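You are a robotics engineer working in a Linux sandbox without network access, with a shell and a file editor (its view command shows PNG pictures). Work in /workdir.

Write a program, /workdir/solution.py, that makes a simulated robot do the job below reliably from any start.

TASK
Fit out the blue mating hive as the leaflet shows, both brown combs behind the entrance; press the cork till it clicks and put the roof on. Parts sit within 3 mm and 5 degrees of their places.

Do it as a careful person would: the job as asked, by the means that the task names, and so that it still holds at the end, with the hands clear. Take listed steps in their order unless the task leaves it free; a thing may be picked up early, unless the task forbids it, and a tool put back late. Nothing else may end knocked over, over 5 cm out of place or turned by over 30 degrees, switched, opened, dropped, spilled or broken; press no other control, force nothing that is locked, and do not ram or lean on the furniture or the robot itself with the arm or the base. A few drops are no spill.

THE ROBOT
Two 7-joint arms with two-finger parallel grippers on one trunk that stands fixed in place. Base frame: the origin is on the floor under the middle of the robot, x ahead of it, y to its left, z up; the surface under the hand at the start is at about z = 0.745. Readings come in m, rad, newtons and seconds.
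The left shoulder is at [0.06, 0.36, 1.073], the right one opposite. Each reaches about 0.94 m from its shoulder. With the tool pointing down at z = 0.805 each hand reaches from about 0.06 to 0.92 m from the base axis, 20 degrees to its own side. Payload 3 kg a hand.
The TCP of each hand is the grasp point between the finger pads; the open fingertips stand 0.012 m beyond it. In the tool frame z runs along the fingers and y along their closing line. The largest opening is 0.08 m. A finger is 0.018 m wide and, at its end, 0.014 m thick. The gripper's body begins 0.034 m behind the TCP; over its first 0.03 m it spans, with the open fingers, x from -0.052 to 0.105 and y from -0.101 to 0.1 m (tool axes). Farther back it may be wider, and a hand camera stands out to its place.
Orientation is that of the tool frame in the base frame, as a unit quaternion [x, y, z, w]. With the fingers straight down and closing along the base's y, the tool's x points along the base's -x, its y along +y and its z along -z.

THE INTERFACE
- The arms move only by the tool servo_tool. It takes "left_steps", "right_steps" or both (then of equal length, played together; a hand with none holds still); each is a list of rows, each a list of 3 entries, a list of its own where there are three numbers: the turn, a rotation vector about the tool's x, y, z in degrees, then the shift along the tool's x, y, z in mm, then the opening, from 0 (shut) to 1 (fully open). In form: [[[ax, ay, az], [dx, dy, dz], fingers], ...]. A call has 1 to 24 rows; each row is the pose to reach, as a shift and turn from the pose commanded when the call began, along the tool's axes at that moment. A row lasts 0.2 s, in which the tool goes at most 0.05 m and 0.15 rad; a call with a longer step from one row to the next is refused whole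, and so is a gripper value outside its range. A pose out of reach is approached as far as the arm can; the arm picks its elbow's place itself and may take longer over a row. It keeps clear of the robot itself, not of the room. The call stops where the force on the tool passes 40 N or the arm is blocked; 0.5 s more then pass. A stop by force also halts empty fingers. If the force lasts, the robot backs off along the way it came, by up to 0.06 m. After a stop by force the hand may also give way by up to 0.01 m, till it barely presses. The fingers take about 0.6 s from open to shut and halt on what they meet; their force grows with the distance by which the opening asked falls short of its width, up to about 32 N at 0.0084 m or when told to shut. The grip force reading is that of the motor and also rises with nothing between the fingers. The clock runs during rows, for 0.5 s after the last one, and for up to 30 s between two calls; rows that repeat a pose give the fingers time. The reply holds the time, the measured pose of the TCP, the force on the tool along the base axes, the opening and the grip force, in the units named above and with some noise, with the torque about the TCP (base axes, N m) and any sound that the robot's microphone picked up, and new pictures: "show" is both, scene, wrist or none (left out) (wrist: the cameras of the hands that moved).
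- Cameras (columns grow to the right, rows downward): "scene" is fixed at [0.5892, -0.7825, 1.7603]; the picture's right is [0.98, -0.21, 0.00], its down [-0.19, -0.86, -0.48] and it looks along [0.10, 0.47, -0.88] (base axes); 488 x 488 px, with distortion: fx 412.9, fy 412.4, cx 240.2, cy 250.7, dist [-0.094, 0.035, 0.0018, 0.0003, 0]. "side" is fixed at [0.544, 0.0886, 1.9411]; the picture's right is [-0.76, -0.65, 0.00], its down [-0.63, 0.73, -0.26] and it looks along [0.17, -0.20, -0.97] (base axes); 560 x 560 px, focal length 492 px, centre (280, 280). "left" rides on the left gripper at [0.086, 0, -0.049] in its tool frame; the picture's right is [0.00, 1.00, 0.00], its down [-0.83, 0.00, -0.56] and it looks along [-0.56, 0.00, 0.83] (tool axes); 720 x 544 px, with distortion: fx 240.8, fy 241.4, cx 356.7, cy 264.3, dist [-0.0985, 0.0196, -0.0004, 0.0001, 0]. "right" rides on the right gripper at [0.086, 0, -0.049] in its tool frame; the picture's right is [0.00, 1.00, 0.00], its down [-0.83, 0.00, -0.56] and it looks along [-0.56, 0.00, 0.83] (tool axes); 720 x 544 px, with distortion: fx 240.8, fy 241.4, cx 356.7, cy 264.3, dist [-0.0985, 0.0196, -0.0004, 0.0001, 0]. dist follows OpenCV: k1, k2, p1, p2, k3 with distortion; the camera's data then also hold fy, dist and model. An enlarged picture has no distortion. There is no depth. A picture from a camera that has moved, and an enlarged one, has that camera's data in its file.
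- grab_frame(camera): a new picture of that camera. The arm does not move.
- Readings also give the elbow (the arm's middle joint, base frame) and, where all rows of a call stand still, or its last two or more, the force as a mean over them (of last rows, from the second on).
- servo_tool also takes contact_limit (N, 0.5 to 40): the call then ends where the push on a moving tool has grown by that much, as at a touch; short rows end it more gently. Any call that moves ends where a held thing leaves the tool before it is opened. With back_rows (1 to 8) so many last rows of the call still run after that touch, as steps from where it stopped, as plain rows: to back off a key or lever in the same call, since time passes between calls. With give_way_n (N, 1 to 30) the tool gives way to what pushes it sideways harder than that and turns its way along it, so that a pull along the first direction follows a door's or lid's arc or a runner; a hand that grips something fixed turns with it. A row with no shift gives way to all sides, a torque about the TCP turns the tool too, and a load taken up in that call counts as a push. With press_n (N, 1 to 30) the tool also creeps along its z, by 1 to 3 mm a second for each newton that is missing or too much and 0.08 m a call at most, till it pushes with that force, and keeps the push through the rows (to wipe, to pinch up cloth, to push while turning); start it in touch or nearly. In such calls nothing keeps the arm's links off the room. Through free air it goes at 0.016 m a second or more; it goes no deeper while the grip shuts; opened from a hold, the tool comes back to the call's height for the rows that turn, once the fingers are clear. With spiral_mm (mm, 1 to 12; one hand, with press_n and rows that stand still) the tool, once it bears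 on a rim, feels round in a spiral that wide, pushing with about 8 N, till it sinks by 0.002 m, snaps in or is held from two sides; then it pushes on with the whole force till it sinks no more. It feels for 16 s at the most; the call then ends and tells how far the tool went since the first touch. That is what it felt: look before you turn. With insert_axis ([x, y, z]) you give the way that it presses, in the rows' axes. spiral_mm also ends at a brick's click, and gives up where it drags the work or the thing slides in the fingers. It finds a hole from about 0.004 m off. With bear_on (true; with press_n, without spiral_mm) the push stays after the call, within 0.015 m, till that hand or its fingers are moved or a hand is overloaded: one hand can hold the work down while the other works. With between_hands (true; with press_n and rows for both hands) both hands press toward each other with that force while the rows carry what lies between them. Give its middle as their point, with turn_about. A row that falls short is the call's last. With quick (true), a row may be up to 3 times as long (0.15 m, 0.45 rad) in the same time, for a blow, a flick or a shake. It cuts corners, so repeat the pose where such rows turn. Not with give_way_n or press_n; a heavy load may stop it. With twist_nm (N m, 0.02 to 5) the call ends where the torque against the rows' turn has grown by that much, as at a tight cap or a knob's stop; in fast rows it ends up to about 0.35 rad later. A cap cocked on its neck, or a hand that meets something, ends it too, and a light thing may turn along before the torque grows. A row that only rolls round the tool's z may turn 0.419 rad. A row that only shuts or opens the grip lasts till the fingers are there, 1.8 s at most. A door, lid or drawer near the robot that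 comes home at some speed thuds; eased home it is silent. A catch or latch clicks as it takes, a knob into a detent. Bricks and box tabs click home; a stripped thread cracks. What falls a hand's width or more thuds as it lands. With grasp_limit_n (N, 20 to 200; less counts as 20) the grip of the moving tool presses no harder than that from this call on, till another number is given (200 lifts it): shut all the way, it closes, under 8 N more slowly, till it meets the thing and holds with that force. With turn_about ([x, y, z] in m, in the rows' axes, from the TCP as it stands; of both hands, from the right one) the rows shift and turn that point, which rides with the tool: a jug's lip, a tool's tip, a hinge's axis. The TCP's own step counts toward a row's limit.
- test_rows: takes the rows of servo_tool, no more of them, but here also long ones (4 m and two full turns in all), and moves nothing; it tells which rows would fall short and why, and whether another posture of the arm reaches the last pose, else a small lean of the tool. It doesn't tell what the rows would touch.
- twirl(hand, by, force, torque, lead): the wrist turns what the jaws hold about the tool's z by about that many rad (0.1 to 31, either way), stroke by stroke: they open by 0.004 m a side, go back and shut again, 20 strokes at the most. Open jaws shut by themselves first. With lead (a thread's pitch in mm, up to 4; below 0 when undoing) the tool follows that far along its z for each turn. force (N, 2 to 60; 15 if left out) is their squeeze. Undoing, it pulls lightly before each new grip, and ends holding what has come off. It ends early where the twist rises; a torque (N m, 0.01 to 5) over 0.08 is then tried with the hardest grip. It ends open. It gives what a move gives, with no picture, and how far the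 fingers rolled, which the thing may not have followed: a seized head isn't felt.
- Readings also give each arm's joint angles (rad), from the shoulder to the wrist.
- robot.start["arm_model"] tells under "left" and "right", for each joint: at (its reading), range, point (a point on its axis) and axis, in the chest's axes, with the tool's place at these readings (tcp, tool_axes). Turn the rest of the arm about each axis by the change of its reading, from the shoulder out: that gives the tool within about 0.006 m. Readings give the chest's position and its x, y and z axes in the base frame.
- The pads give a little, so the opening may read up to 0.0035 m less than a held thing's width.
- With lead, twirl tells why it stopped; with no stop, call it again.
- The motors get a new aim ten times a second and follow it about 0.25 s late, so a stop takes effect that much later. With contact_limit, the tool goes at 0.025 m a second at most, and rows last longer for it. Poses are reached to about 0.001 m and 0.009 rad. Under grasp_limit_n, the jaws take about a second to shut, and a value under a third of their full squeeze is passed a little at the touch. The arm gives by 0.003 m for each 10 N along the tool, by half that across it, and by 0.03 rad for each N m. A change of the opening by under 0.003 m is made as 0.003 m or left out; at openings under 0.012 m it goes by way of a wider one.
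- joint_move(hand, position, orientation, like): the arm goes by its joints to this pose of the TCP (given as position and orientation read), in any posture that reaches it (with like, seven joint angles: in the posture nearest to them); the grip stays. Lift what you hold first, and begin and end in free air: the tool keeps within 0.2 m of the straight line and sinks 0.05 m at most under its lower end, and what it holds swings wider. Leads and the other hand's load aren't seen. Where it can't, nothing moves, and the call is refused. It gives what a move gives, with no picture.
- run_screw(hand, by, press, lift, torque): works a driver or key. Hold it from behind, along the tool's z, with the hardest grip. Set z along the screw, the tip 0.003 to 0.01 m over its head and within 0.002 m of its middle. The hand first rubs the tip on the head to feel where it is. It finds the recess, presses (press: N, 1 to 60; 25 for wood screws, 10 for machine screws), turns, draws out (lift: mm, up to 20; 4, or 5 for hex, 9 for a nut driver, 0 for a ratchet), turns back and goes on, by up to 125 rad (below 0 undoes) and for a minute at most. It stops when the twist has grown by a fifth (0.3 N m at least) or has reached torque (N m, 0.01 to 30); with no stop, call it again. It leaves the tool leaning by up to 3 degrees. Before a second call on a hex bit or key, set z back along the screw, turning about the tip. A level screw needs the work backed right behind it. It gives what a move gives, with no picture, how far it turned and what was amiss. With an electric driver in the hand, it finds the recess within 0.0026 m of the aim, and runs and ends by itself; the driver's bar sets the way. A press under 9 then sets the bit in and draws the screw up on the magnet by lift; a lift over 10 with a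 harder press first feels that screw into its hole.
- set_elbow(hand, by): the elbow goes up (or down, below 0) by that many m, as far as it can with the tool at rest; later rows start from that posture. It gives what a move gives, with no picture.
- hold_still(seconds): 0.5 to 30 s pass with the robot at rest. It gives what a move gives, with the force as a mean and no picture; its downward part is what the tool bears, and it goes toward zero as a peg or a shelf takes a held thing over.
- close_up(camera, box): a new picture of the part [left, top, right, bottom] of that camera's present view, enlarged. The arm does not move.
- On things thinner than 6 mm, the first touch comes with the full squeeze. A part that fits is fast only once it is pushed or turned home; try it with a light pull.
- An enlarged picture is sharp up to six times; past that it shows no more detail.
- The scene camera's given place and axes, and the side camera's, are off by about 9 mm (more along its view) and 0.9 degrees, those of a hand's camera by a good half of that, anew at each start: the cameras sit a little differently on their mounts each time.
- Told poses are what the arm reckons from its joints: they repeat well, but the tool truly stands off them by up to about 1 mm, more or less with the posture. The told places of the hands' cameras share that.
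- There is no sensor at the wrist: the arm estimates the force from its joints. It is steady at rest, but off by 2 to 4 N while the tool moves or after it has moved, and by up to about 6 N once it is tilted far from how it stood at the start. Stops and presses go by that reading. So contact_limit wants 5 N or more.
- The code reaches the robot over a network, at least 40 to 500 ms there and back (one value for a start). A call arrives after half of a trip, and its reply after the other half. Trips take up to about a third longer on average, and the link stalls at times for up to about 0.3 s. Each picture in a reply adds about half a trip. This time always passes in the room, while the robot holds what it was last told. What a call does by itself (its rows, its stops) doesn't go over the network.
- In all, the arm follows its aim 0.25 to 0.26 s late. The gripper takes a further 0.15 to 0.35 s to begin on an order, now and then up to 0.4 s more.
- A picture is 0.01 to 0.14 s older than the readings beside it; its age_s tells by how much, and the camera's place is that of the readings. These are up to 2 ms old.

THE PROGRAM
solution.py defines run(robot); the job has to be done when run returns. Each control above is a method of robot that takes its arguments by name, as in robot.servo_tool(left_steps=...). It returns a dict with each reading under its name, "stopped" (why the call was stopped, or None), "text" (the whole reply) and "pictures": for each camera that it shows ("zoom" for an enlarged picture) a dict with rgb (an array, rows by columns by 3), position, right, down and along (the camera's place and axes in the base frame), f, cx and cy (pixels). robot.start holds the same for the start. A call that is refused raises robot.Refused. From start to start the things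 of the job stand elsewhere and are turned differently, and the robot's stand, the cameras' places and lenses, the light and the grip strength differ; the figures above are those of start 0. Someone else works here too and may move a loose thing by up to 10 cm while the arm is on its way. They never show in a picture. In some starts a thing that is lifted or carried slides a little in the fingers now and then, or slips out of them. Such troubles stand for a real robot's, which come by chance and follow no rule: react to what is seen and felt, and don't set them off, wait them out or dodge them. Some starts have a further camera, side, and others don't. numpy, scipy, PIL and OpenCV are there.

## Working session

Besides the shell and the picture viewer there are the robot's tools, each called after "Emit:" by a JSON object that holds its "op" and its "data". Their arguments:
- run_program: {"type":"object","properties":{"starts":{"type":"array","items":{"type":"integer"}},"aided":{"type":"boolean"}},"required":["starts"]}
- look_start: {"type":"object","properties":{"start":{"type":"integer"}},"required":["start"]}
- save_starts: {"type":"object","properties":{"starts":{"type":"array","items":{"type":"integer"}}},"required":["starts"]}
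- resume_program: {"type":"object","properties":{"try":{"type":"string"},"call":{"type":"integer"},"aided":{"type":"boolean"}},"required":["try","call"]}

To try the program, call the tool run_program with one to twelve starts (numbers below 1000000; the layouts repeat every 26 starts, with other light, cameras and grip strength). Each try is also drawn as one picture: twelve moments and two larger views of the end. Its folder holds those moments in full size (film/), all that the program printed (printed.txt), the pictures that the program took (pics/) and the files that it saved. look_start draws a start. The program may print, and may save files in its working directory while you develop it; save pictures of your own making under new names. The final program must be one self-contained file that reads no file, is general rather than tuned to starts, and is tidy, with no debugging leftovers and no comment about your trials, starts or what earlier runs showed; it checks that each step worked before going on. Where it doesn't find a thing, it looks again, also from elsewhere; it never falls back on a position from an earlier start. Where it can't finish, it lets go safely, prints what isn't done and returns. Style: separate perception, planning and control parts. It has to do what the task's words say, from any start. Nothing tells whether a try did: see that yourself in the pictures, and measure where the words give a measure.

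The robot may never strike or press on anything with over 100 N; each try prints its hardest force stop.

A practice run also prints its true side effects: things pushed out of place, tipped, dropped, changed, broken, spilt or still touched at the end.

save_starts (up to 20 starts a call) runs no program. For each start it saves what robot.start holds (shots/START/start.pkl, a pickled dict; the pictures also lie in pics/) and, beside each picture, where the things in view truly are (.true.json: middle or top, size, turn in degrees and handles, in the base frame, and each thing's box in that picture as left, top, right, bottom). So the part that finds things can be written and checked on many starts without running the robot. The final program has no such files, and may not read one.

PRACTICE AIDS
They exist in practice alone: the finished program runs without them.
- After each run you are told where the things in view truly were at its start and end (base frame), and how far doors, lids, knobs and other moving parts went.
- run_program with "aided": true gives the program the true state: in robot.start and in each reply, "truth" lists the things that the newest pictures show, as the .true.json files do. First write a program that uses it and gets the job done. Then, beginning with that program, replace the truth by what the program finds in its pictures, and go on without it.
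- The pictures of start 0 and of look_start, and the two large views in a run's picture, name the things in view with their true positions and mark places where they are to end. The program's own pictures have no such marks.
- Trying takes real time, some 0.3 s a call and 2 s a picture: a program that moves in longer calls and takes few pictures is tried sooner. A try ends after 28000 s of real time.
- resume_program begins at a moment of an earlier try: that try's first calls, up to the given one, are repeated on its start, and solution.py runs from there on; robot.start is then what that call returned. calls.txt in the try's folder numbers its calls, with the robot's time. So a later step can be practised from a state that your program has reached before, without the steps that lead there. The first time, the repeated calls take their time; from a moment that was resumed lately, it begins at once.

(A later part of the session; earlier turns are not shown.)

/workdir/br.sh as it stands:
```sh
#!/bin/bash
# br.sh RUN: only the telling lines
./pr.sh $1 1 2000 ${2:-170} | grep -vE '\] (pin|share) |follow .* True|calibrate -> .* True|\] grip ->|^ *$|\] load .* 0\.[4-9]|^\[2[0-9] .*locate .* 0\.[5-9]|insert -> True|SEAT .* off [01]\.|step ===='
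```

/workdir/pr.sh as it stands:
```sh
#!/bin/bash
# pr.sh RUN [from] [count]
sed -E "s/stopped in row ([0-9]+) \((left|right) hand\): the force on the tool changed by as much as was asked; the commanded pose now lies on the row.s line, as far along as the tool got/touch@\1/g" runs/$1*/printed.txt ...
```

```bash
cd /workdir && ./br.sh 032_start8 | head -120; echo; ./br.sh 032_start2 | head -220
```

```text
[24 107s] from_table -> r c=0.4 w=12 tcp=[-15, 54, 92] lean=0 hd=107 to None lean=0 hd=87
[24 128s] slide r c=0.4 w=12 tcp=[-15, 54, 92] lean=0 hd=107 to None lean=0 hd=87 [ 0.69 -0.06] 87
[39 207s] locate hive 0.85  [703. -61. 794.] yaw 87  true[-0.4  0.3 -0.8] tilt 1/0
[39 207s] from_table -> r c=0.2 w=3 tcp=[24, 0, 78] lean=0 hd=95 to hive lean=1 hd=-3
[61 287s] locate fondant 0.89  [ 675. -459.  790.] yaw 19  true[-0.6  0.5  0.2] tilt 180/0
[66 303s] locate fondant 0.91  [ 675. -460.  790.] yaw -159  true[-0.6  0.4  0.1] tilt 180/0
[66 304s] from_table -> r c=6.7 w=36 tcp=[0, 0, 63] lean=0 hd=24 to feeder lean=2 hd=-3
[82 350s] SEAT fondant 0.07/160 off 2.1mm 2.6deg [ 2.1 -0.2  0. ] [-0.   0.   0.9]  true[ 6.5  1.3 -0.6] tilt 2/0
[82 350s] stroke fondant [-0.34 -2.05  0.  ] lean 0
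[87 363s]    reply touch@9 touch@9 F [1.4 0.  1. ] z 834.0
[92 373s] SEAT fondant 0.06/145 off 3.5mm 1.5deg [ 0.6 -3.4  0. ] [0.  0.  0.6]  true[ 2.  -0.8 -0.2] tilt 1/0
[92 373s] stroke fondant [3.44 0.37 0.  ] lean 0
[96 381s]    reply touch@10 touch@10 F [-0.2  0.2 -0.8] z 834.0
[101 391s] SEAT fondant 0.14/144 off 3.4mm 1.6deg [ 0.2 -3.4  0. ] [-0.   0.   0.7]  true[-0.6 -1.3 -0.3] tilt 1/0
[101 391s] stroke fondant [ 3.44 -0.01  0.  ] lean 0
[105 400s]    reply touch@9 touch@9 F [-0.4  0.4  1.1] z 834.4
[110 411s] from_table -> r c=4.1 w=4 tcp=[0, -1, 81] lean=15 hd=0 to hive lean=15 hd=-3
[131 482s] from_table -> r c=2.8 w=18 tcp=[0, 0, 73] lean=16 hd=180 to hive lean=15 hd=-3
[152 547s] from_table -> r c=3.8 w=18 tcp=[0, -1, 77] lean=14 hd=-0 to hive lean=15 hd=-3
[171 597s] from_table -> r c=4.7 w=18 tcp=[0, -2, 80] lean=15 hd=-0 to hive lean=15 hd=-3
[191 641s] from_table -> r c=3.9 w=18 tcp=[0, 1, 77] lean=15 hd=-0 to hive lean=15 hd=-3
[212 713s] from_table -> r c=4.2 w=18 tcp=[0, 1, 77] lean=15 hd=0 to hive lean=15 hd=-3
[235 780s] locate gate 0.82  [ 631. -392.  753.] yaw 174  true[-1.1  0.2 -0.7] tilt 81/82
[240 797s] locate gate 0.85  [ 631. -392.  754.] yaw 173  true[-1.1  0.1 -0.5] tilt 81/82
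[240 803s] from_table -> r c=26.8 w=52 tcp=[15, 8, 26] lean=17 hd=-8 to None lean=29 hd=42
[260 871s] locate gate 0.88  [ 700. -515.  761.] yaw -130  true[-0.9  0.7 -1.2] tilt 63/64
[265 888s] locate gate 0.84  [ 700. -515.  761.] yaw -130  true[-1.   0.7 -1.3] tilt 63/64
[265 893s] from_table -> r c=11.7 w=40 tcp=[0, 1, 43] lean=33 hd=-40 to frame board lean=30 hd=-0
[286 961s] SEAT gate 0.65/338 off 2.7mm 0.1deg [-1.2 -2.4  0. ] [0.  0.  0.1]  true[-1.8  0.8  0.2] tilt 0/5
[286 961s] from_table -> r c=3.7 w=16 tcp=[0, -12, 50] lean=0 hd=0 to hive lean=0 hd=177
[301 1021s]    reply touch@7 touch@7 F [-1.1  0.8  2.1] z 894.8
gate: the right hand touched something on its way down
[302 1023s] from_hand -> r c=3.6 w=16 tcp=[0, -12, 49] lean=2 hd=177 to hive lean=1 hd=177
[314 1058s] from_table -> l c=1.1 w=14 tcp=[3, 0, 22] lean=15 hd=-105 to hive lean=15 hd=-93
[340 1131s] locate cell holder 0.74  [ 776. -431.  767.] yaw -15  true[-0.6  0.7  0.5] tilt 81/74
[345 1150s] locate cell holder 0.76  [ 777. -431.  767.] yaw 138  true[-0.5  0.5  0.7] tilt 80/74
[345 1150s] from_table -> NONE
[345 1172s] shove r c=7.5 o=0.08 at [ 774. -455.  781.] lean 24 hd -0 way [ -0. -49.   0.]
[356 1228s] locate cell holder 0.83  [ 726. -456.  767.] yaw -15  true[-0.1  0.9  0.8] tilt 79/73
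[361 1246s] locate cell holder 0.79  [ 726. -456.  767.] yaw 45  true[-0.4  0.5  0.8] tilt 77/73
[361 1246s] from_table -> r c=4.2 w=13 tcp=[0, -6, 47] lean=35 hd=55 to inner cover lean=45 hd=120
[379 1305s] SEAT cell holder 0.95/530 off 5.3mm 0.7deg [-0.7 -0.6  5.2] [ 0.5  0.5 -0.4]  true[-1.2  0.4  4.6] tilt 1/0
[383 1317s] SEAT cell holder 0.85/1714 off 2.3mm 2.2deg [-1.   0.1  2.2] [ 1.7  1.4 -1.3]  true[-0.7 -0.   1.7] tilt 2/0
[383 1318s] from_table -> r c=1.0 w=30 tcp=[0, -2, 27] lean=15 hd=30 to inner cover lean=15 hd=75
[401 1377s] SEAT cork 0.93/537 off 4.1mm 0.7deg [ 0.5 -2.9  3.1] [-0.6  0.1  1.3]  true[-1.3 -1.8  1.8] tilt 1/0
[405 1387s] SEAT cork 0.88/1684 off 2.9mm 1.1deg [-0.  -1.1  2.6] [ 0.5 -1.  -1.5]  true[-0.8  0.2  0.2] tilt 1/0
[410 1404s] locate cork 0.62 inner cover [695.  24. 847.] yaw 86  true[-1.2 -0.4 -1.5] tilt 0/0
[414 1420s]    reply touch@8 touch@8 F [ 1.5  2.  -2.9] z 873.4
[415 1426s]    reply None heard: snap F [-7.4  4.9 19.4] z 871.9
[417 1431s] press -> [True, False]
[417 1431s] from_table -> NONE
[417 1431s] drag roof
[417 1432s] stroke roof [-88.36   9.28   0.  ] lean 30
[421 1442s]    reply touch@8 touch@8 F [2.1 0.9 1.2] z 817.9
[430 1471s] locate roof 0.84  [835. 287. 787.] yaw 99  true[-0.8 -0.3 -0.6] tilt 1/0
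[430 1471s] from_table -> l c=4.0 w=16 tcp=[1, 0, 58] lean=15 hd=-82 to hive lean=15 hd=-93
The hive is fitted out.
[453 1540s] end

[24 116s] from_table -> r c=0.0 w=12 tcp=[-79, -54, 92] lean=0 hd=73 to None lean=0 hd=73
[24 121s] from_table -> r c=0.0 w=12 tcp=[-79, -54, 92] lean=0 hd=73 to None lean=0 hd=93
[24 140s] from_table -> r c=0.5 w=12 tcp=[-79, -54, 92] lean=0 hd=73 to None lean=0 hd=173
[24 140s] slide r c=0.5 w=12 tcp=[-79, -54, 92] lean=0 hd=73 to None lean=0 hd=173 [ 0.71 -0.15] -7
[41 236s] locate hive 0.77  [ 705. -164.  795.] yaw -7  true[ 0.3  1.  -0.2] tilt 1/0
[41 237s] from_table -> r c=0.2 w=3 tcp=[24, 0, 78] lean=0 hd=-1 to hive lean=1 hd=83
[43 244s] follow feeder False 0.61/344 [ 0.9 -0.1  0.7] [-0.1 -0.1 -0.3]  true[1.  1.4 0. ] tilt 0/0
feeder: the feeder is not where it was
[47 256s] locate feeder 0.55  [ 653. -629.  799.] yaw 89  true[0.8 1.3 0.1] tilt 0/0
[47 257s] from_table -> r c=1.3 w=3 tcp=[24, 1, 78] lean=30 hd=-1 to hive lean=30 hd=83
[65 325s] from_table -> r c=7.0 w=36 tcp=[0, -1, 63] lean=15 hd=-1 to feeder lean=15 hd=83
[81 365s] SEAT fondant 0.37/150 off 3.0mm 2.5deg [-1.2  2.8  0. ] [0.  0.  0.5]  true[-2.   1.7 -0.2] tilt 2/0
[81 365s] stroke fondant [ 0.83 -2.87  0.  ] lean 10
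[85 375s]    reply touch@10 touch@10 F [ 0.2 -0.1  1.6] z 836.3
[90 385s] SEAT fondant 0.37/141 off 2.0mm 1.4deg [-2.   0.1  0. ] [-0.  -0.   0.1]  true[0.6 1.1 0.1] tilt 1/0
[90 385s] stroke fondant [-1.98  0.3  -0.  ] lean 10
[94 392s]    reply touch@10 touch@10 F [-0.3  0.4  2.3] z 836.5
[99 404s] from_table -> r c=3.6 w=4 tcp=[0, 0, 81] lean=1 hd=-1 to hive lean=0 hd=83
[118 460s] from_table -> r c=0.3 w=18 tcp=[0, 0, 73] lean=1 hd=-1 to hive lean=0 hd=83
[137 511s] from_table -> r c=3.7 w=18 tcp=[0, -1, 77] lean=16 hd=-1 to hive lean=15 hd=83
[156 559s] from_table -> r c=4.4 w=18 tcp=[0, 0, 80] lean=0 hd=-1 to hive lean=0 hd=83
[177 619s] from_table -> r c=3.7 w=18 tcp=[0, -1, 77] lean=15 hd=-1 to hive lean=15 hd=83
[196 669s] from_table -> r c=3.7 w=18 tcp=[0, -1, 77] lean=15 hd=-1 to hive lean=15 hd=83
[219 737s] locate gate 0.86  [ 560. -394.  757.] yaw 49  true[ 0.2  1.6 -0.5] tilt 91/90
[224 754s] locate gate 0.72  [ 560. -394.  758.] yaw 49  true[0.1 1.7 0. ] tilt 90/90
[224 760s] from_table -> NONE
[224 769s] draw_out c=0.1 w=54 lean=6 hd=-1
[231 809s] put_aside gate
[240 862s] locate gate 0.79  [ 706. -299.  757.] yaw 109  true[ 0.   0.9 -0.6] tilt 90/90
[245 879s] locate gate 0.71  [ 706. -299.  758.] yaw 109  true[-0.3  1.  -0.1] tilt 90/90
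[245 883s] from_table -> NONE
[245 889s] draw_out c=0.4 w=53 lean=18 hd=59
[252 922s] put_aside gate
[261 969s] locate gate 0.80  [ 706. -299.  758.] yaw 113  true[0.2 1.2 0.2] tilt 91/90
[266 988s] locate gate 0.70  [ 706. -299.  758.] yaw 112  true[ 0.2  1.2 -0.3] tilt 90/90
[266 993s] from_table -> NONE
[266 999s] draw_out c=1.2 w=54 lean=30 hd=44
[273 1033s] put_aside gate
[282 1081s] locate gate 0.74  [ 706. -298.  758.] yaw 114  true[-0.3  1.8  0.4] tilt 91/90
[287 1099s] locate gate 0.69  [ 706. -298.  758.] yaw 113  true[-0.4  1.7 -0.3] tilt 90/90
[287 1104s] from_table -> NONE
[287 1110s] draw_out c=1.8 w=55 lean=6 hd=44
[294 1148s] put_aside gate
[303 1194s] locate gate 0.79  [ 706. -298.  758.] yaw 112  true[-0.4  1.1  0.1] tilt 91/90
[308 1214s] locate gate 0.66  [ 705. -298.  758.] yaw 112  true[-0.6  1.2  0.3] tilt 90/90
[308 1218s] from_table -> NONE
[308 1224s] draw_out c=2.1 w=53 lean=6 hd=59
[315 1257s] put_aside gate
[324 1303s] locate gate 0.77  [ 705. -299.  757.] yaw 111  true[-0.2  1.  -0.6] tilt 91/90
[329 1320s] locate gate 0.71  [ 705. -299.  759.] yaw 112  true[-0.4  1.   0.6] tilt 90/90
[329 1325s] from_table -> NONE
[329 1330s] draw_out c=2.2 w=59 lean=12 hd=89
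[336 1359s]    reply stopped in row 4 (right hand): the held thing left the tool; the commanded pose is now the measured one stopped in row 4 (right hand): the held thing
[336 1359s] put_aside gate
[339 1386s]    reply touch@8 touch@8 F [1.3 0.8 1.8] z 784.0
[345 1402s] locate gate 0.79  [ 684. -288.  750.] yaw 71  true[ 0.   1.4 -0.3] tilt 63/64
[350 1421s] locate gate 0.82  [ 684. -287.  749.] yaw 71  true[-0.   1.6 -0.7] tilt 63/64
[350 1421s] from_table -> NONE
[350 1428s] drag gate
[350 1428s] stroke gate [-58.29 -14.24   0.  ] lean 30
[355 1450s]    reply touch@7 touch@7 F [ 0.  -1.1  2.4] z 774.3
[364 1474s] locate gate 0.79  [ 680. -290.  751.] yaw 67  true[-0.9  1.2  1.2] tilt 65/64
[369 1489s] locate gate 0.69  [ 681. -289.  750.] yaw 69  true[ 0.2  2.  -0.5] tilt 63/64
[369 1489s] from_table -> NONE
[369 1494s] drag gate
[369 1494s] stroke gate [-58.29 -14.24   0.  ] lean 30
[374 1514s]    reply touch@8 touch@8 F [-1.5 -0.4  2.3] z 775.3
[383 1539s] locate gate 0.83  [ 677. -292.  750.] yaw 67  true[-0.5  0.8  0.4] tilt 65/64
[388 1552s] locate gate 0.72  [ 677. -292.  750.] yaw 68  true[-0.2  1.1  0.1] tilt 64/64
[388 1552s] from_table -> NONE
[388 1556s] draw_out c=2.5 w=32 lean=12 hd=134
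[395 1579s] put_aside gate
[400 1622s] from_table -> r c=1.9 w=14 tcp=[1, 0, 19] lean=1 hd=97 to hive lean=0 hd=-7
[422 1682s] from_table -> r c=0.3 w=13 tcp=[0, 0, 46] lean=1 hd=15 to inner cover lean=0 hd=60
cell holder: the jaws missed the cell holder
[434 1714s] locate cell holder 0.69  [ 705. -530.  766.] yaw 14  true[ 0.9  1.7 -0.2] tilt 78/73
[439 1729s] locate cell holder 0.72  [ 705. -530.  767.] yaw 22  true[0.5 2.2 1. ] tilt 78/73
[439 1730s] from_table -> NONE
[439 1741s] draw_out c=2.0 w=24 lean=18 hd=-1
[446 1779s] put_aside cell holder
[457 1824s] locate cell holder 0.74  [704.  59. 766.] yaw 103  true[-0.8  0.  -0.2] tilt 77/74
[463 1845s] locate cell holder 0.76  [704.  59. 766.] yaw -16  true[-0.8  0.   0.1] tilt 77/74
[463 1845s] from_table -> l c=4.2 w=13 tcp=[0, -6, 47] lean=32 hd=-138 to inner cover lean=45 hd=-165
[481 1903s] from_table -> r c=1.0 w=30 tcp=[0, -2, 27] lean=14 hd=30 to inner cover lean=15 hd=45
[503 1965s]    reply touch@7 touch@7 F [ 0.4  0.3 -0.1] z 874.8
[504 1970s]    reply None heard: snap F [-4.  -2.4 19.1] z 873.3
[506 1975s] press -> [False, True]
[506 1975s] from_table -> NONE
[506 1975s] drag roof
[506 1976s] stroke roof [-122.25   40.04    0.  ] lean 40
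[510 1988s]    reply touch@10 touch@10 F [ 0.5 -2.   3. ] z 820.5
[520 2028s] locate roof 0.90  [806. 121. 787.] yaw 96  true[-0.4 -0.5 -1.4] tilt 1/0
[520 2028s] from_table -> l c=5.3 w=16 tcp=[-4, 0, 60] lean=30 hd=-84 to hive lean=30 hd=-7
Not done: gate
[543 2089s] end
```

View /workdir/runs/032_start8/film.png

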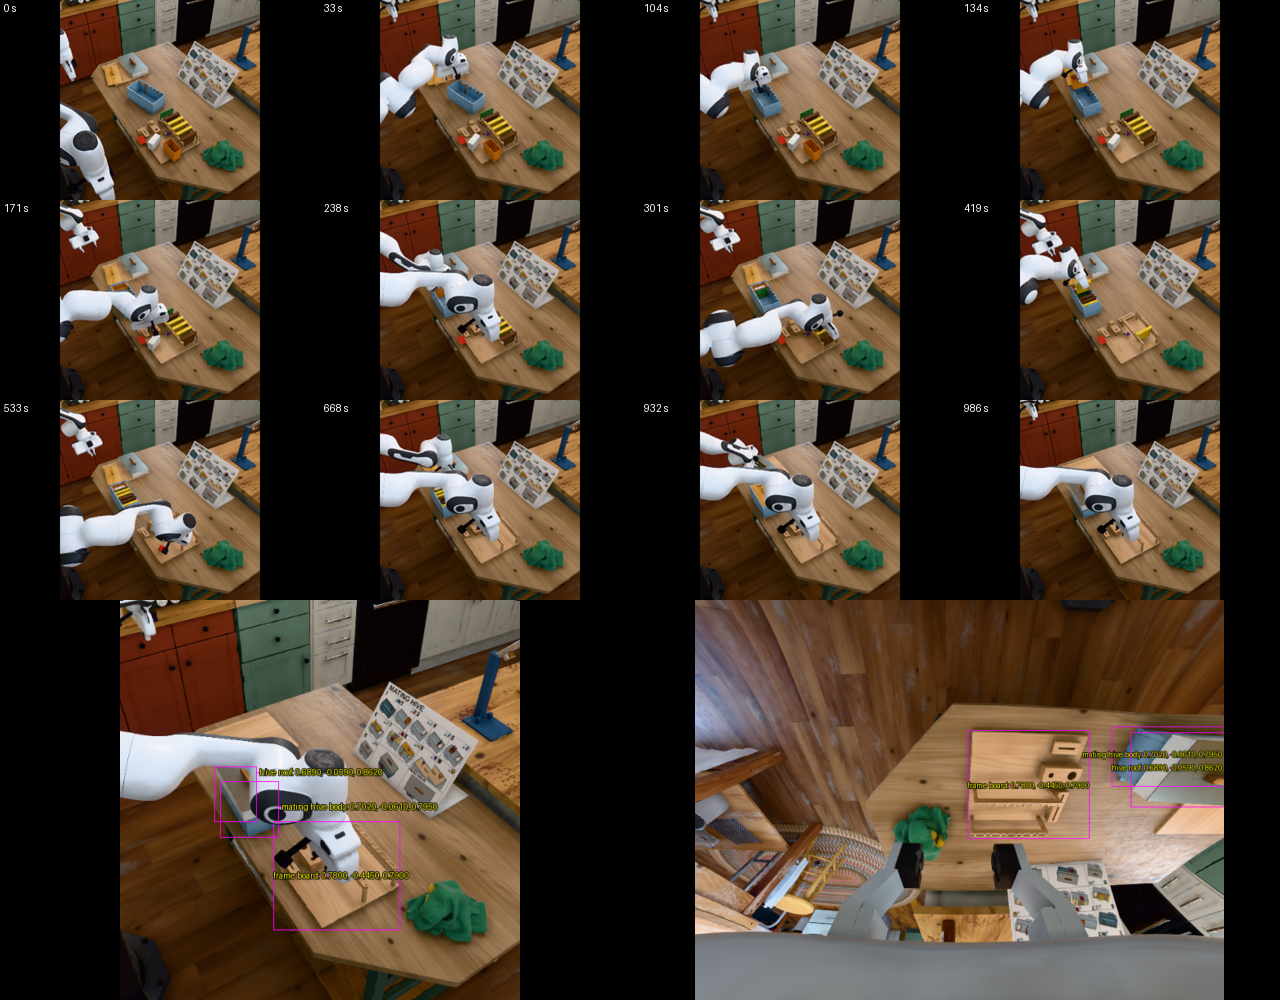

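View /workdir/runs/032_start2/film.png

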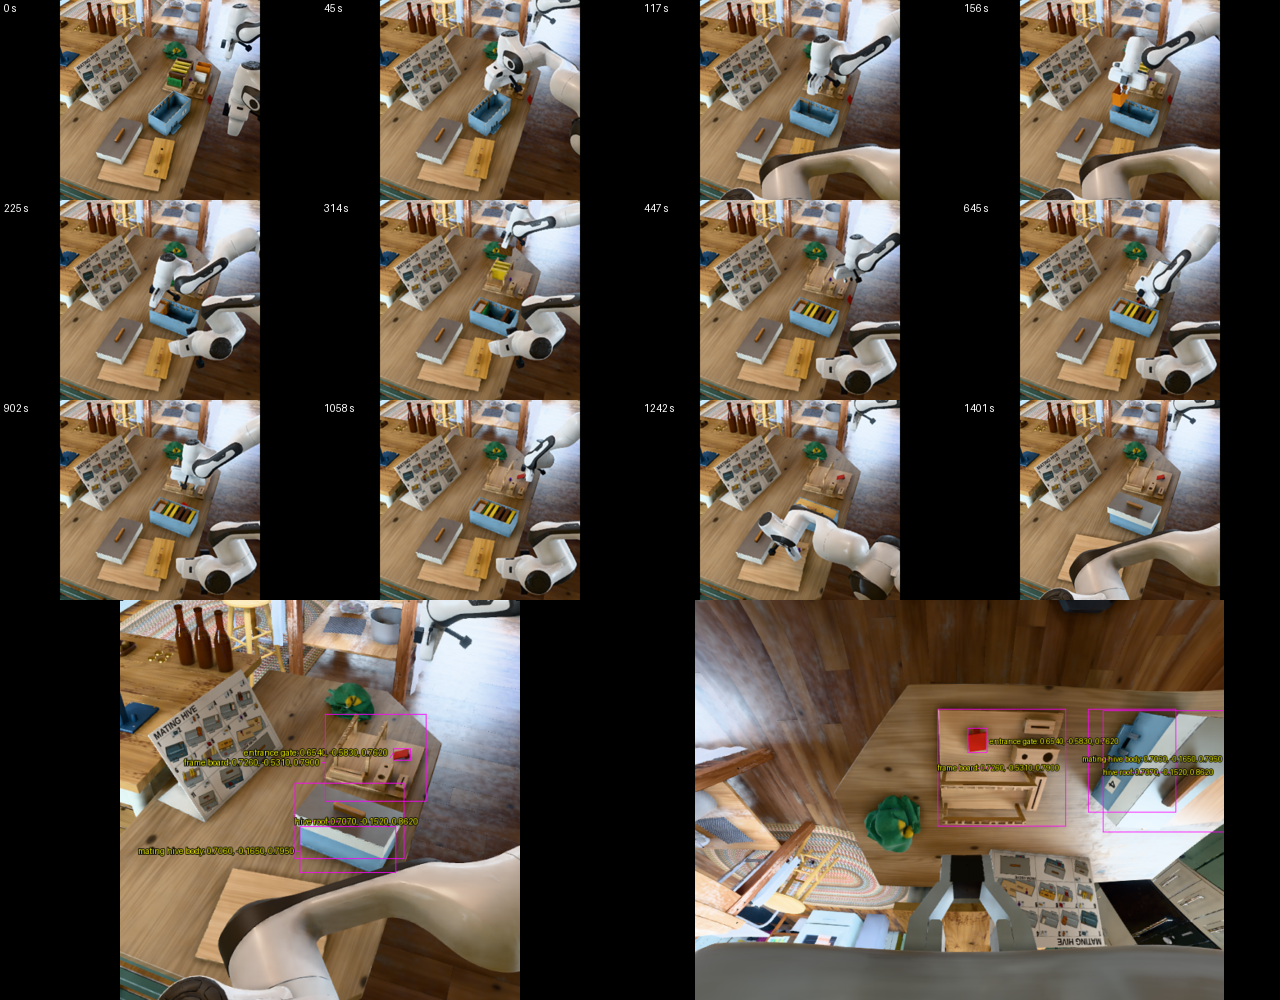

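```bash
cd /workdir && cat src/g2_grasps.py src/b_models.py
```

```text
# ======================================================================================
# Planning, part 3: grasps, and which one takes a part to its place
# ======================================================================================

MOST_LEAN = 56 * DEG
CARRY_LEVEL = CLEAR_LEVEL + 0.08
STANDOFF = 30 * MM      # the last stretch to a grasp runs along the fingers
REGRASP_COST = 6.0


@dataclass(eq=False)
class Grasp:
    hold: np.ndarray        # the tool's pose in the thing's frame
    width: float
    opening: float
    cost: float = 0.0
    standoff: float = STANDOFF
    slack: float = 4 * MM   # how far the width of the shut jaws may be off
    squeeze: float = 200


@functools.lru_cache(maxsize=None)
def swept_points(width, opening):
    """Points in the space that the gripper passes through on its way in and while it shuts."""
    profile = [(x * half, z) for half, z in ((9.3, -50), (9.3, 9), (6.5, 11.8)) for x in (-1, 1)]
    lanes = Solid(prism(profile, (side * (width / 2 + 1), side * (opening / 2 + 15.3)), "robot") for side in (-1, 1))
    return np.vstack([lanes.skin(3.5 * MM), finger_solid(round(opening)).skin(6 * MM), PALM.skin(12 * MM)])


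@functools.lru_cache(maxsize=None)
def grasps_of(kind):
    """All ways to take the thing at its sites, from every side and at three depths, that it leaves room for."""
    grasps = []
    for site in kind.sites:
        across, opening, tried = np.roll(site.closing, 1), max(site.width + site.play, 13), []
        for angle, flip, (depth, cost) in itertools.product(np.arange(0, 360, site.step) * DEG, (1, -1),
                                                            ((8, 0.7), (5, 0.3), (1, 0.0))):
            closing, approach = flip * site.closing, rot(site.closing, angle) @ across
            hold = pose(np.column_stack([np.cross(closing, approach), closing, approach]),
                        (site.point - depth * approach) * MM)
            tried.append(Grasp(hold, site.width * MM, opening * MM, site.cost + cost))
        swept = apply_all(np.array([grasp.hold for grasp in tried]), swept_points(site.width, opening))
        grasps += itertools.compress(tried, kind.solid.gaps(swept, 1 * MM).min(1) > 0.4 * MM)
    return grasps


class Berth:
    """How the gripper fits round a thing at one pose, for each twin of that pose (rows) and each grasp (columns).

    It may let go up to drop above the pose, and from just above there its camera should see the target.
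    """

    def __init__(self, name, at, grasps, relief, drop, target):
        self.twins, self.relief = twins_of(name, at), relief
        self.tools = self.twins[:, None] @ np.array([grasp.hold for grasp in grasps])
        self.cost, self.rise = np.full(self.tools.shape[:2], np.inf), np.zeros(self.tools.shape[:2])
        openings = np.array([grasp.opening for grasp in grasps])
        for opening in np.unique(openings):
            chosen = (lean_of(self.tools) < MOST_LEAN) & (openings == opening)
            self.rise[chosen] = np.maximum(relief.gripper_rise(self.tools[chosen], opening, 1), 0)
            chosen &= self.rise <= drop
            self.tools[chosen, 2, 3] += self.rise[chosen]
            low = self.tools[chosen]
            barred = np.maximum(*(relief.gripper_rise(low @ shift(z=-back), opening, 1)
                                  for back in (STANDOFF / 2, STANDOFF))) > 0
            tight = relief.gripper_rise(low, opening, 3) > 0
            eyes = apply_all(low, CAMERA_ON_TOOL[None, :3, 3])[:, 0] + EZ * max(target[2] - at[2, 3], 0.02)
            self.cost[chosen] = np.where(barred, np.inf, 1.2 * tight + 2.5 * relief.hides(eyes, target))
        self.cost += self.rise / (8 * MM) + [grasp.cost / 2 for grasp in grasps]

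    def rating(self, chain):
        cost = self.cost + chain.strain(self.tools)
        chosen = np.isfinite(cost)
        if chosen.any():
            low, high = self.tools[chosen], self.tools[chosen]
            high[:, 2, 3] = CARRY_LEVEL
            able = chain.reaches(np.concatenate([low, high]), self.relief).reshape(2, -1).all(0)
            cost[chosen] += np.where(able, 0, np.inf)
        best = cost.argmin(0)
        return Rating(cost.min(0), self.twins[best])


@dataclass
class Rating:
    """For one arm and each grasp of a thing at a pose: what it costs, and the twin of that pose to use."""
    cost: np.ndarray
    twin: np.ndarray


@dataclass
class Leg:
    """One carry of a part: by which arm and grasp, from which pose and to which place."""
    cost: float
    arm: object
    grasp: Grasp
    start: np.ndarray
    where: Place


class Planner:
    """Finds how to bring one part to its place: in one carry, or by putting it down for a new grip."""

    def __init__(self, world, arms, name, final):
        self.world, self.arms, self.name, self.final = world, arms, name, final
        self.kind, self.relief = KINDS[name], Relief(world.without(name, *world.riders(name)))
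        self.grasps = grasps_of(self.kind)
        for rider in world.riders(name):
            solid, into = KINDS[rider].solid, inverse(world[rider].pose) @ world[name].pose
            self.grasps = [grasp for grasp in self.grasps if solid.gaps(apply(
                into @ grasp.hold, swept_points(grasp.width / MM, grasp.opening / MM)), 1 * MM).min() > 0.4 * MM]

    def taking(self, at):
        body = body_of(self.name, at)
        return Berth(self.name, at, self.grasps, self.relief, 0, np.r_[body.middle[:2], body.corners[:, 2].max()])

    def putting(self, where, grasps):
        goal = self.world.goal(where)
        bottom = goal[:3, 3] if where.base else body_of(self.name, goal).middle
        return Berth(self.name, goal, grasps, self.relief, where.drop, bottom + EZ * (where.entry + 6 * MM))

    def costs(self, berth):
        """The cost of each grasp (columns) for each arm (rows)."""
        return np.array([berth.rating(arm.chain).cost for arm in self.arms])

    def endings(self):
        return self.costs(self.putting(self.final, self.grasps))

    def onward(self, at):
        """The cost of bringing the part from this pose to its place in one carry."""
        return (self.costs(self.taking(at)) + self.endings).min()

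    def stopovers(self):
        """Places to put the part down, with a cost: its empty stands, and roomy spots for each way to turn it."""
        world = self.world
        taken = [body.middle for body in world.without(self.name)]
        for stand in world.stands(self.name):
            if min(norm(body_of(self.name, world.goal(stand)).middle - middle) for middle in taken) > 20 * MM:
                yield stand, REGRASP_COST
        for up, yaw in itertools.product(self.kind.rests, np.arange(0, 360, 45) * DEG):
            for at, cost in level_poses(world, self.relief, self.arms, self.kind.solid, rot(EZ, yaw) @ align(up, EZ)):
                yield Place(None, at, drop=13 * MM), REGRASP_COST + cost / 2

    def takings(self):
        """Each stopover, with what it costs each arm to take the part from there by each grasp."""
        return [(where, self.costs(self.taking(self.world.goal(where))) + cost) for where, cost in self.stopovers()]

    def detours(self):
        """Like endings, but the part may be put down once on its way."""
        direct = [(where, (taking + self.endings).min()) for where, taking in self.takings]
        return np.min([self.endings, *(self.costs(self.putting(where, self.grasps)) + cost
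                                       for where, cost in direct if np.isfinite(cost))], axis=0)

    @property
    def routes(self):
        """Each stopover, with the cost of going on from there to the part's place; the cheapest first."""
        return sorted(((where, (taking + self.detours).min()) for where, taking in self.takings), key=lambda x: x[1])

    def best_leg(self, grasps, holds):
        """The best first carry, given for each arm a Rating of how it can come to hold the part by these grasps."""
        def leg_to(where):
            berth, legs = self.putting(where, grasps), []
            base = self.world[where.base].pose if where.base else np.eye(4)
            for arm, hold in holds.items():
                putting = berth.rating(arm.chain)
                k = int((hold.cost + putting.cost).argmin())
                legs.append(Leg(hold.cost[k] + putting.cost[k], arm, grasps[k], hold.twin[k],
                                replace(where, seat=inverse(base) @ putting.twin[k])))
            return min(legs, key=lambda leg: leg.cost)

        best = leg_to(self.final)
        for where, onward in self.routes if best.cost > REGRASP_COST + 5 else ():
            if onward < best.cost:
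                leg = leg_to(where)
                best = min(best, replace(leg, cost=leg.cost + onward), key=lambda leg: leg.cost)
        return best if np.isfinite(best.cost) else None

    def from_table(self, failed):
        """Grasps that are like one that failed cost more."""
        if not self.grasps:
            return None
        berth = self.taking(self.world[self.name].pose)
        berth.cost += [sum(1.5 * (angle_between(grasp.hold, other.hold) < 20 * DEG) + (grasp is other)
                           for other in failed) for grasp in self.grasps]
        holds = {arm: berth.rating(arm.chain) for arm in self.arms}
        able = np.isfinite([hold.cost for hold in holds.values()]).any(0)
        if not able.any():
            return None
        holds = {arm: Rating(hold.cost[able], hold.twin[able]) for arm, hold in holds.items()}
        return self.best_leg(list(itertools.compress(self.grasps, able)), holds)

    def lifting(self):
        """The easiest way to take the part up, as a leg with no place to go to; or None."""
        berth = self.taking(self.world[self.name].pose)
        legs = [Leg(hold.cost.min(), arm, self.grasps[hold.cost.argmin()], hold.twin[hold.cost.argmin()], None)
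                for arm in self.arms for hold in [berth.rating(arm.chain)]]
        return min((leg for leg in legs if np.isfinite(leg.cost)), key=lambda leg: leg.cost, default=None)

    def from_hand(self, arm):
        grasp = replace(arm.grasp, hold=inverse(arm.held.pose))
        return self.best_leg([grasp], {arm: Rating(np.zeros(1), arm.load.pose[None])})
# ======================================================================================
# Models: the things of the job and the gripper (millimetres, origin at the bottom's middle)
# ======================================================================================

TABLE = 0.745
BOARD = 12 * MM
ROUND = 24          # turns about its axis that stand for a round thing's


@dataclass
class Colour:
    """A hue, and the saturations and brightnesses from which a pixel begins to count and counts fully."""
    hue: float
    spread: float
    saturation: tuple
    brightness: tuple = (8, 20)
    stands_out: bool = True     # from the wood around it


COLOURS = {
    "blue": Colour(205, 28, (0.10, 0.22)),
    "red": Colour(6, 11, (0.55, 0.72)),
    "purple": Colour(280, 28, (0.30, 0.45)),
    "green": Colour(118, 38, (0.30, 0.45)),
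    "yellow": Colour(47, 9, (0.58, 0.70)),
    "orange": Colour(27, 11, (0.62, 0.96), (30, 55)),
    "white": Colour(0, 400, (0.52, 0.20), (50, 90), False),
    "brown": Colour(25, 16, (0.15, 0.35), (175, 140), False),
}

DELICATE = ("wax",)

SLOTS_X = (-95, -63, -31, 1, 33)
EXCLUDER_X, FEEDER_X, ENTRANCE_X = 52, 85, -47
RACK_X, RACK_Y = (-63, -20, 23, 66, 109), 65


def hive_solid():
    pieces = [box((-119, 119), (-59.7, 59.7), (0, 8), "blue"),
              box((ENTRANCE_X - 40, ENTRANCE_X + 40), (-85, -59.7), (1.5, 7.7), "blue")]
    gaps = [(x - 9.7, x + 9.7) for x in SLOTS_X] + [(EXCLUDER_X - 2.7, EXCLUDER_X + 2.7)]
    ends = [-111.5, *itertools.chain(*gaps), 111.5]
    for side in (-1, 1):
        pieces += [box((-119, 119), (side * 48, side * 59.7), (0, 81.7), "blue"),
                   box((-119, 119), (side * 55, side * 59.7), (0, 100), "blue"),
                   box((side * 111.5, side * 119), (-59.7, 59.7), (0, 94.5), "blue"),
                   box((side * 114.4, side * 119), (-59.7, 59.7), (0, 100), "blue"),
                   box((ENTRANCE_X + side * 21, ENTRANCE_X + side * 25.8), (-68, -59.7), (7.7, 39.2), "steel"),
                   box((ENTRANCE_X + side * 15, ENTRANCE_X + side * 21), (-68, -64.7), (7.7, 39.2), "steel")]
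        pieces += [box((EXCLUDER_X + way * 2.7, EXCLUDER_X + way * 6.3), (side * 42, side * 48), (8, 85.2), "wood")
                   for way in (-1, 1)]
        for start, end in zip(ends[::2], ends[1::2]):
            tops = (start + 2 * (start > ends[0]), end - 2 * (end < ends[-1]))
            profile = [*itertools.product((start, end), (81.7, 90.4)), *((x, 94.5) for x in tops)]
            pieces.append(prism(profile, (side * 48, side * 55), "wood"))
    return Solid(pieces)


def feeder_solid():
    pieces = [box((-22, 22), (-43.6, 43.6), (0, 4), "orange")]
    for side in (-1, 1):
        pieces += [box((side * 22, side * 25), (-46.4, 46.4), (0, 83.6), "orange"),
                   box((-22, 22), (side * 43.6, side * 46.4), (0, 83.6), "orange")]
    return Solid(pieces)


def frame_solid(colour, comb_half):
    pieces = [box((-9, 9), (-53.5, 53.5), (66, 78), colour), box((-6, 6), (-44, 44), (0, 4), colour),
              box((-comb_half, comb_half), (-39.5, 39.5), (4, 66), colour)]
    return Solid(pieces + [box((-6, 6), (side * 39.5, side * 44), (0, 66), colour) for side in (-1, 1)])


def cover_solid():
    holes = [turned([(radius, 5), (radius, 6.02)], "hole", (x, 0)) for x, radius in ((ENTRANCE_X, 6.1), (FEEDER_X, 11))]
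    return Solid([box((-113, 113), (-53.5, 53.5), (0, 6), "amber"),
                  bevelled((-10, 45), (-7, 7), (5.9, 20), 2, "handle"), *holes])


def frame_board_solid():
    pieces = [box((-140, 140), (-135, 135), (0, 12), "wood"),
              box((-115.5, -49.5), (-122.5, -92.5), (12, 27), "wood"),
              box((-103.5, -61.5), (-110, -105), (26, 27.02), "hole"),
              box((-132, -34), (-64.5, -25.5), (12, 46), "wood"),
              turned([(6.1, 45), (6.1, 46.02)], "hole", (-54.5, -45)),
              box((-130, -102), (RACK_Y - 55, RACK_Y + 55), (12, 35), "wood")]
    for side in (-1, 1):
        rail = (RACK_Y + side * 48, RACK_Y + side * 58)
        pieces += [box((-84, 131), rail, (74, 86), "wood"),
                   box((-84, 131), (RACK_Y + side * 55, RACK_Y + side * 58), (86, 90), "wood"),
                   box((-84, -74), rail, (12, 74), "wood"), box((121, 131), rail, (12, 74), "wood")]
    return Solid(pieces)


@functools.lru_cache(maxsize=None)
def finger_solid(opening_mm):
    pieces = []
    for side in (-1, 1):
        def across(*ys):
            return [side * (opening_mm / 2 + y) for y in ys]
        pieces += [prism([(x * half, z) for half, z in ((9.3, -7.5), (9.3, 9), (6.5, 11.8)) for x in (-1, 1)],
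                         across(0, 15.3), "robot"),
                   Piece([(x * half, y, z) for half, ys, z in ((9.5, (1, 16), -7), (11, (12, 27), -23))
                          for x in (-1, 1) for y in across(*ys)], "robot"),
                   box((-11, 11), across(10, 27), (-36, -23), "robot")]
    return Solid(pieces)


PALM = Solid([
    Piece([(x * half, y, z) for half, z in ((21, -34), (31, -65), (31, -112)) for x in (-1, 1) for y in (-102, 102)],
          "robot"),
    box((-53, -20), (-14, 14), (-84, -46), "robot"),
    Piece([(x, y, z) for x, z in ((76, -51), (112, -51), (112, -85), (30, -105), (30, -85)) for y in (-15, 15)],
          "lens"),
    box((-25, 25), (-105, 95), (-160, -112), "robot"),
    turned([(48, -112), (55, -260)], "robot", sides=12)])


def gripper_solid(opening):
    pieces = [piece for piece in PALM.pieces if piece.material == "robot"]
    return Solid([*finger_solid(round(opening / MM)).pieces, *pieces])


@dataclass
class Site:
    """A place where the pads can hold a thing: its middle, the closing line, the width and a cost."""
    point: tuple
    closing: np.ndarray
    width: float
    cost: float = 0.0
    play: float = 9.0       # how much wider the jaws come
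    step: float = 15.0      # degrees between the sides from which they may come


@dataclass(eq=False)
class Kind:
    solid: Solid
    colour: str = None      # by which it can be found in any pose
    spins: int = 1          # equal turns about z that leave it, and its sites, as they were
    sites: list = ()
    rests: tuple = (EZ,)    # its own directions that may point up when it is set down
    flats: tuple = (EZ,)    # those that point up where it shows level faces to find it by
    on_table: bool = False  # always stands upright on the bare table
    lid: bool = False       # hides its seat from the camera
    flips: bool = False     # is the same upside down
    squeeze: float = 200    # the hardest grip that it may be given, in N

    @property
    def least_support(self):
        """How well pictures have to bear it out; the plain outline of a lid is easily met by chance."""
        return 0.62 if self.lid else 0.38


def frame_kind(colour, comb_half):
    sites = [Site((0, 0, 72), EX, 18), Site((0, 25, 72), EX, 18, 1.5), Site((0, 46, 72), EX, 18, 2.5),
             Site((4, 54, 72), EZ, 12, 3), Site((-4, 54, 72), EZ, 12, 3)]
    return Kind(frame_solid(colour, comb_half), colour, 2, sites, rests=(unit((0, 66, 9.5)),), flats=(EX,))


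BROWN_COMB, YELLOW_FRAME = frame_kind("brown", 8.5), frame_kind("yellow", 1)

KINDS = {
    "hive": Kind(hive_solid(), on_table=True, rests=(), sites=[
        site for side in (-1, 1) for site in (*(Site((x, side * 53.85, 91), EY, 11.7) for x in (-79, -15, 17)),
                                              Site((side * 115.25, 0, 89), EX, 7.5, 1),
                                              Site((0, side * 57.35, 99), EY, 4.7, 2))]),
    "frame board": Kind(frame_board_solid(), on_table=True),
    "roof board": Kind(Solid([box((-135, 135), (-145, 145), (0, 12), "wood")]), spins=2, on_table=True),
    "feeder": Kind(feeder_solid(), "orange", 2, [
        Site((23.5, 0, 77), EX, 3), Site((0, 45, 77), EY, 3, 1),
        *(Site((0, y, z), EX, 50, 1) for y in (0, 32) for z in (12, 42, 74))], rests=(EZ, EY)),
    "fondant": Kind(Solid([rounded((-17.7, 17.7), (-39, 39), (0, 66), 5, "white")]), "white", 2, [
        Site((0, 0, 58), EX, 36), Site((0, 29, 33), EX, 36, 1), Site((7, 0, 33), EZ, 66, 1),
        *(Site((0, y, 54), EX, 36, 1) for y in (-29, 29))], rests=(EZ, EY), flips=True, squeeze=20),
    "excluder": Kind(Solid([box((-2, 2), (-47, 47), (0, 84), "green")]), "green", 2, [
        Site((0, 0, 76), EX, 4), *(Site((0, 40, z), EX, 4, 2) for z in (42, 76))], rests=(), flats=(), flips=True),
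    "brown comb 1": BROWN_COMB, "brown comb 2": BROWN_COMB,
    "yellow frame 1": YELLOW_FRAME, "yellow frame 2": YELLOW_FRAME, "yellow frame 3": YELLOW_FRAME,
    "gate": Kind(Solid([box((-20, 20), (-2, 2), (0, 52), "red"), bevelled((-8, 8), (-19, -1.9), (36, 52), 2, "red")]),
                 "red", 1, [Site((0, -12.5, 45), EX, 16), Site((0, 0, 8), EY, 4, 1),
                            *(Site((0, 0, z), EX, 40, 0.5) for z in (12, 28, 42)),
                            *(Site((x, 0, 18), EY, 4, 1) for x in (-13, 13)),
                            *(Site((x, 0, 26), EZ, 52, 1.5) for x in (-13, 13))],
                 rests=(-EY, EY, rot(EX, -65 * DEG) @ EZ), flats=()),
    "inner cover": Kind(cover_solid(), sites=[Site((1, 0, 14), EY, 14), Site((18, 0, 14), EY, 14, 1)], lid=True),
    "cell holder": Kind(Solid([turned([(2, 0), (4.3, 5), (5, 12), (5, 22)], "wax"), turned([(5, 22), (5, 30)], "cup"),
                               turned([(11.8, 30), (11.8, 33)], "purple"),
                               turned([(6.7, 33), (6.7, 46), (5.7, 47)], "purple")]), "purple", ROUND,
                        [Site((0, 0, 41), EX, 13.4, step=7.5), Site((0, 0, 41), EX, 13.4, 2, 4.6, 7.5),
                         Site((0, 0, 31.5), EX, 23.6, 3)], rests=(rot(EY, 74 * DEG) @ EZ,), flats=()),
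    "cork": Kind(Solid([turned([(8.7, 0), (10.2, 5), (10.2, 11)], "cork"),
                        turned([(14.9, 11), (14.9, 24.5), (13.4, 26)], "cork")]), None, ROUND,
                 [Site((0, 0, 19), EX, 29.8), Site((0, 0, 5), EX, 20.4, 2)], rests=(EZ, EX), flats=(EZ, -EZ)),
    "roof": Kind(Solid([box((-127.2, 127.2), (-68, 68), (0, 43), "grey"), box((-128, 128), (-69, 69), (43, 44), "tin"),
                        bevelled((-45, 45), (-8, 8), (43.9, 63), 3, "handle")]), None, 2,
                 [Site((0, 0, 53), EY, 16), Site((18, 0, 53), EY, 16, 1.5)], lid=True),
}


@dataclass(eq=False)
class Place:
    """Where a part goes: what it goes into (None for the open table) and its pose there."""
    base: str
    seat: np.ndarray
    entry: float = 0.0      # how far above its seat the part meets the narrowest spot
    drop: float = 2 * MM    # how far it may slide into its seat by itself
    roomy: bool = False     # the seat's walls don't centre the part


def place(base, position_mm, entry_mm, drop_mm, turn=None):
    return Place(base, pose(turn, np.multiply(position_mm, MM)), entry_mm * MM, drop_mm * MM)


# The leaflet's steps.
LEAFLET = {
    "feeder": place("hive", (FEEDER_X, 0, 8), 86.5, 4),
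    "fondant": replace(place("feeder", (0, 0, 4), 80, 45), roomy=True),
    "excluder": place("hive", (EXCLUDER_X, 0, 8), 77.2, 18),
    "brown comb 1": place("hive", (SLOTS_X[1], 0, 16), 18, 19),
    "brown comb 2": place("hive", (SLOTS_X[2], 0, 16), 18, 19),
    "yellow frame 1": place("hive", (SLOTS_X[0], 0, 16), 18, 19),
    "yellow frame 2": place("hive", (SLOTS_X[3], 0, 16), 18, 19),
    "yellow frame 3": place("hive", (SLOTS_X[4], 0, 16), 18, 19),
    "gate": place("hive", (ENTRANCE_X, -62, 8), 31.2, 16),
    "inner cover": place("hive", (0, 0, 94.5), 5.5, 2),
    "cell holder": place("inner cover", (ENTRANCE_X, 0, -24), 30, 10),
    "cork": place("inner cover", (FEEDER_X, 0, -5), 11, 2),
    "roof": place("hive", (0, 0, 85), 15, 2),
}

# The stands on the frame board: the parts are looked for there first, and can be put there to take a new grip.
RACK = [place("frame board", (x, RACK_Y, 20), 70, 4) for x in RACK_X]
STANDS = {
    KINDS["excluder"]: [place("frame board", (-116, RACK_Y, 12), 23, 4)],
    BROWN_COMB: RACK,
    YELLOW_FRAME: RACK,
    KINDS["gate"]: [place("frame board", (-82.5, -107.5, 12), 15, 8, rot(EZ, turn)) for turn in (0, np.pi)],
    KINDS["cell holder"]: [place("frame board", (-54.5, -45, 16), 30, 10)],
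    KINDS["cork"]: [place("frame board", (-111, -45, 35), 11, 4)],
}


def body_of(name, at):
    return Body(name, KINDS[name].solid, at)


def twins_of(name, at):
    """All poses in which the thing looks and works as it does at this one."""
    count = KINDS[name].spins
    if count == ROUND:
        level = np.cross(at[:3, 2], EZ) if np.sin(tilt_of(at)) > 0.2 else np.cross(EY, at[:3, 2])
        at = pose(np.column_stack([unit(level), np.cross(at[:3, 2], unit(level)), at[:3, 2]]), at[:3, 3])
    overturned = pose(rot(EX, np.pi), EZ * KINDS[name].solid.high[2])
    return np.array([at @ pose(rot(EZ, 2 * np.pi * k / count)) @ flip
                     for flip in (np.eye(4), overturned)[:1 + KINDS[name].flips] for k in range(count)])
```

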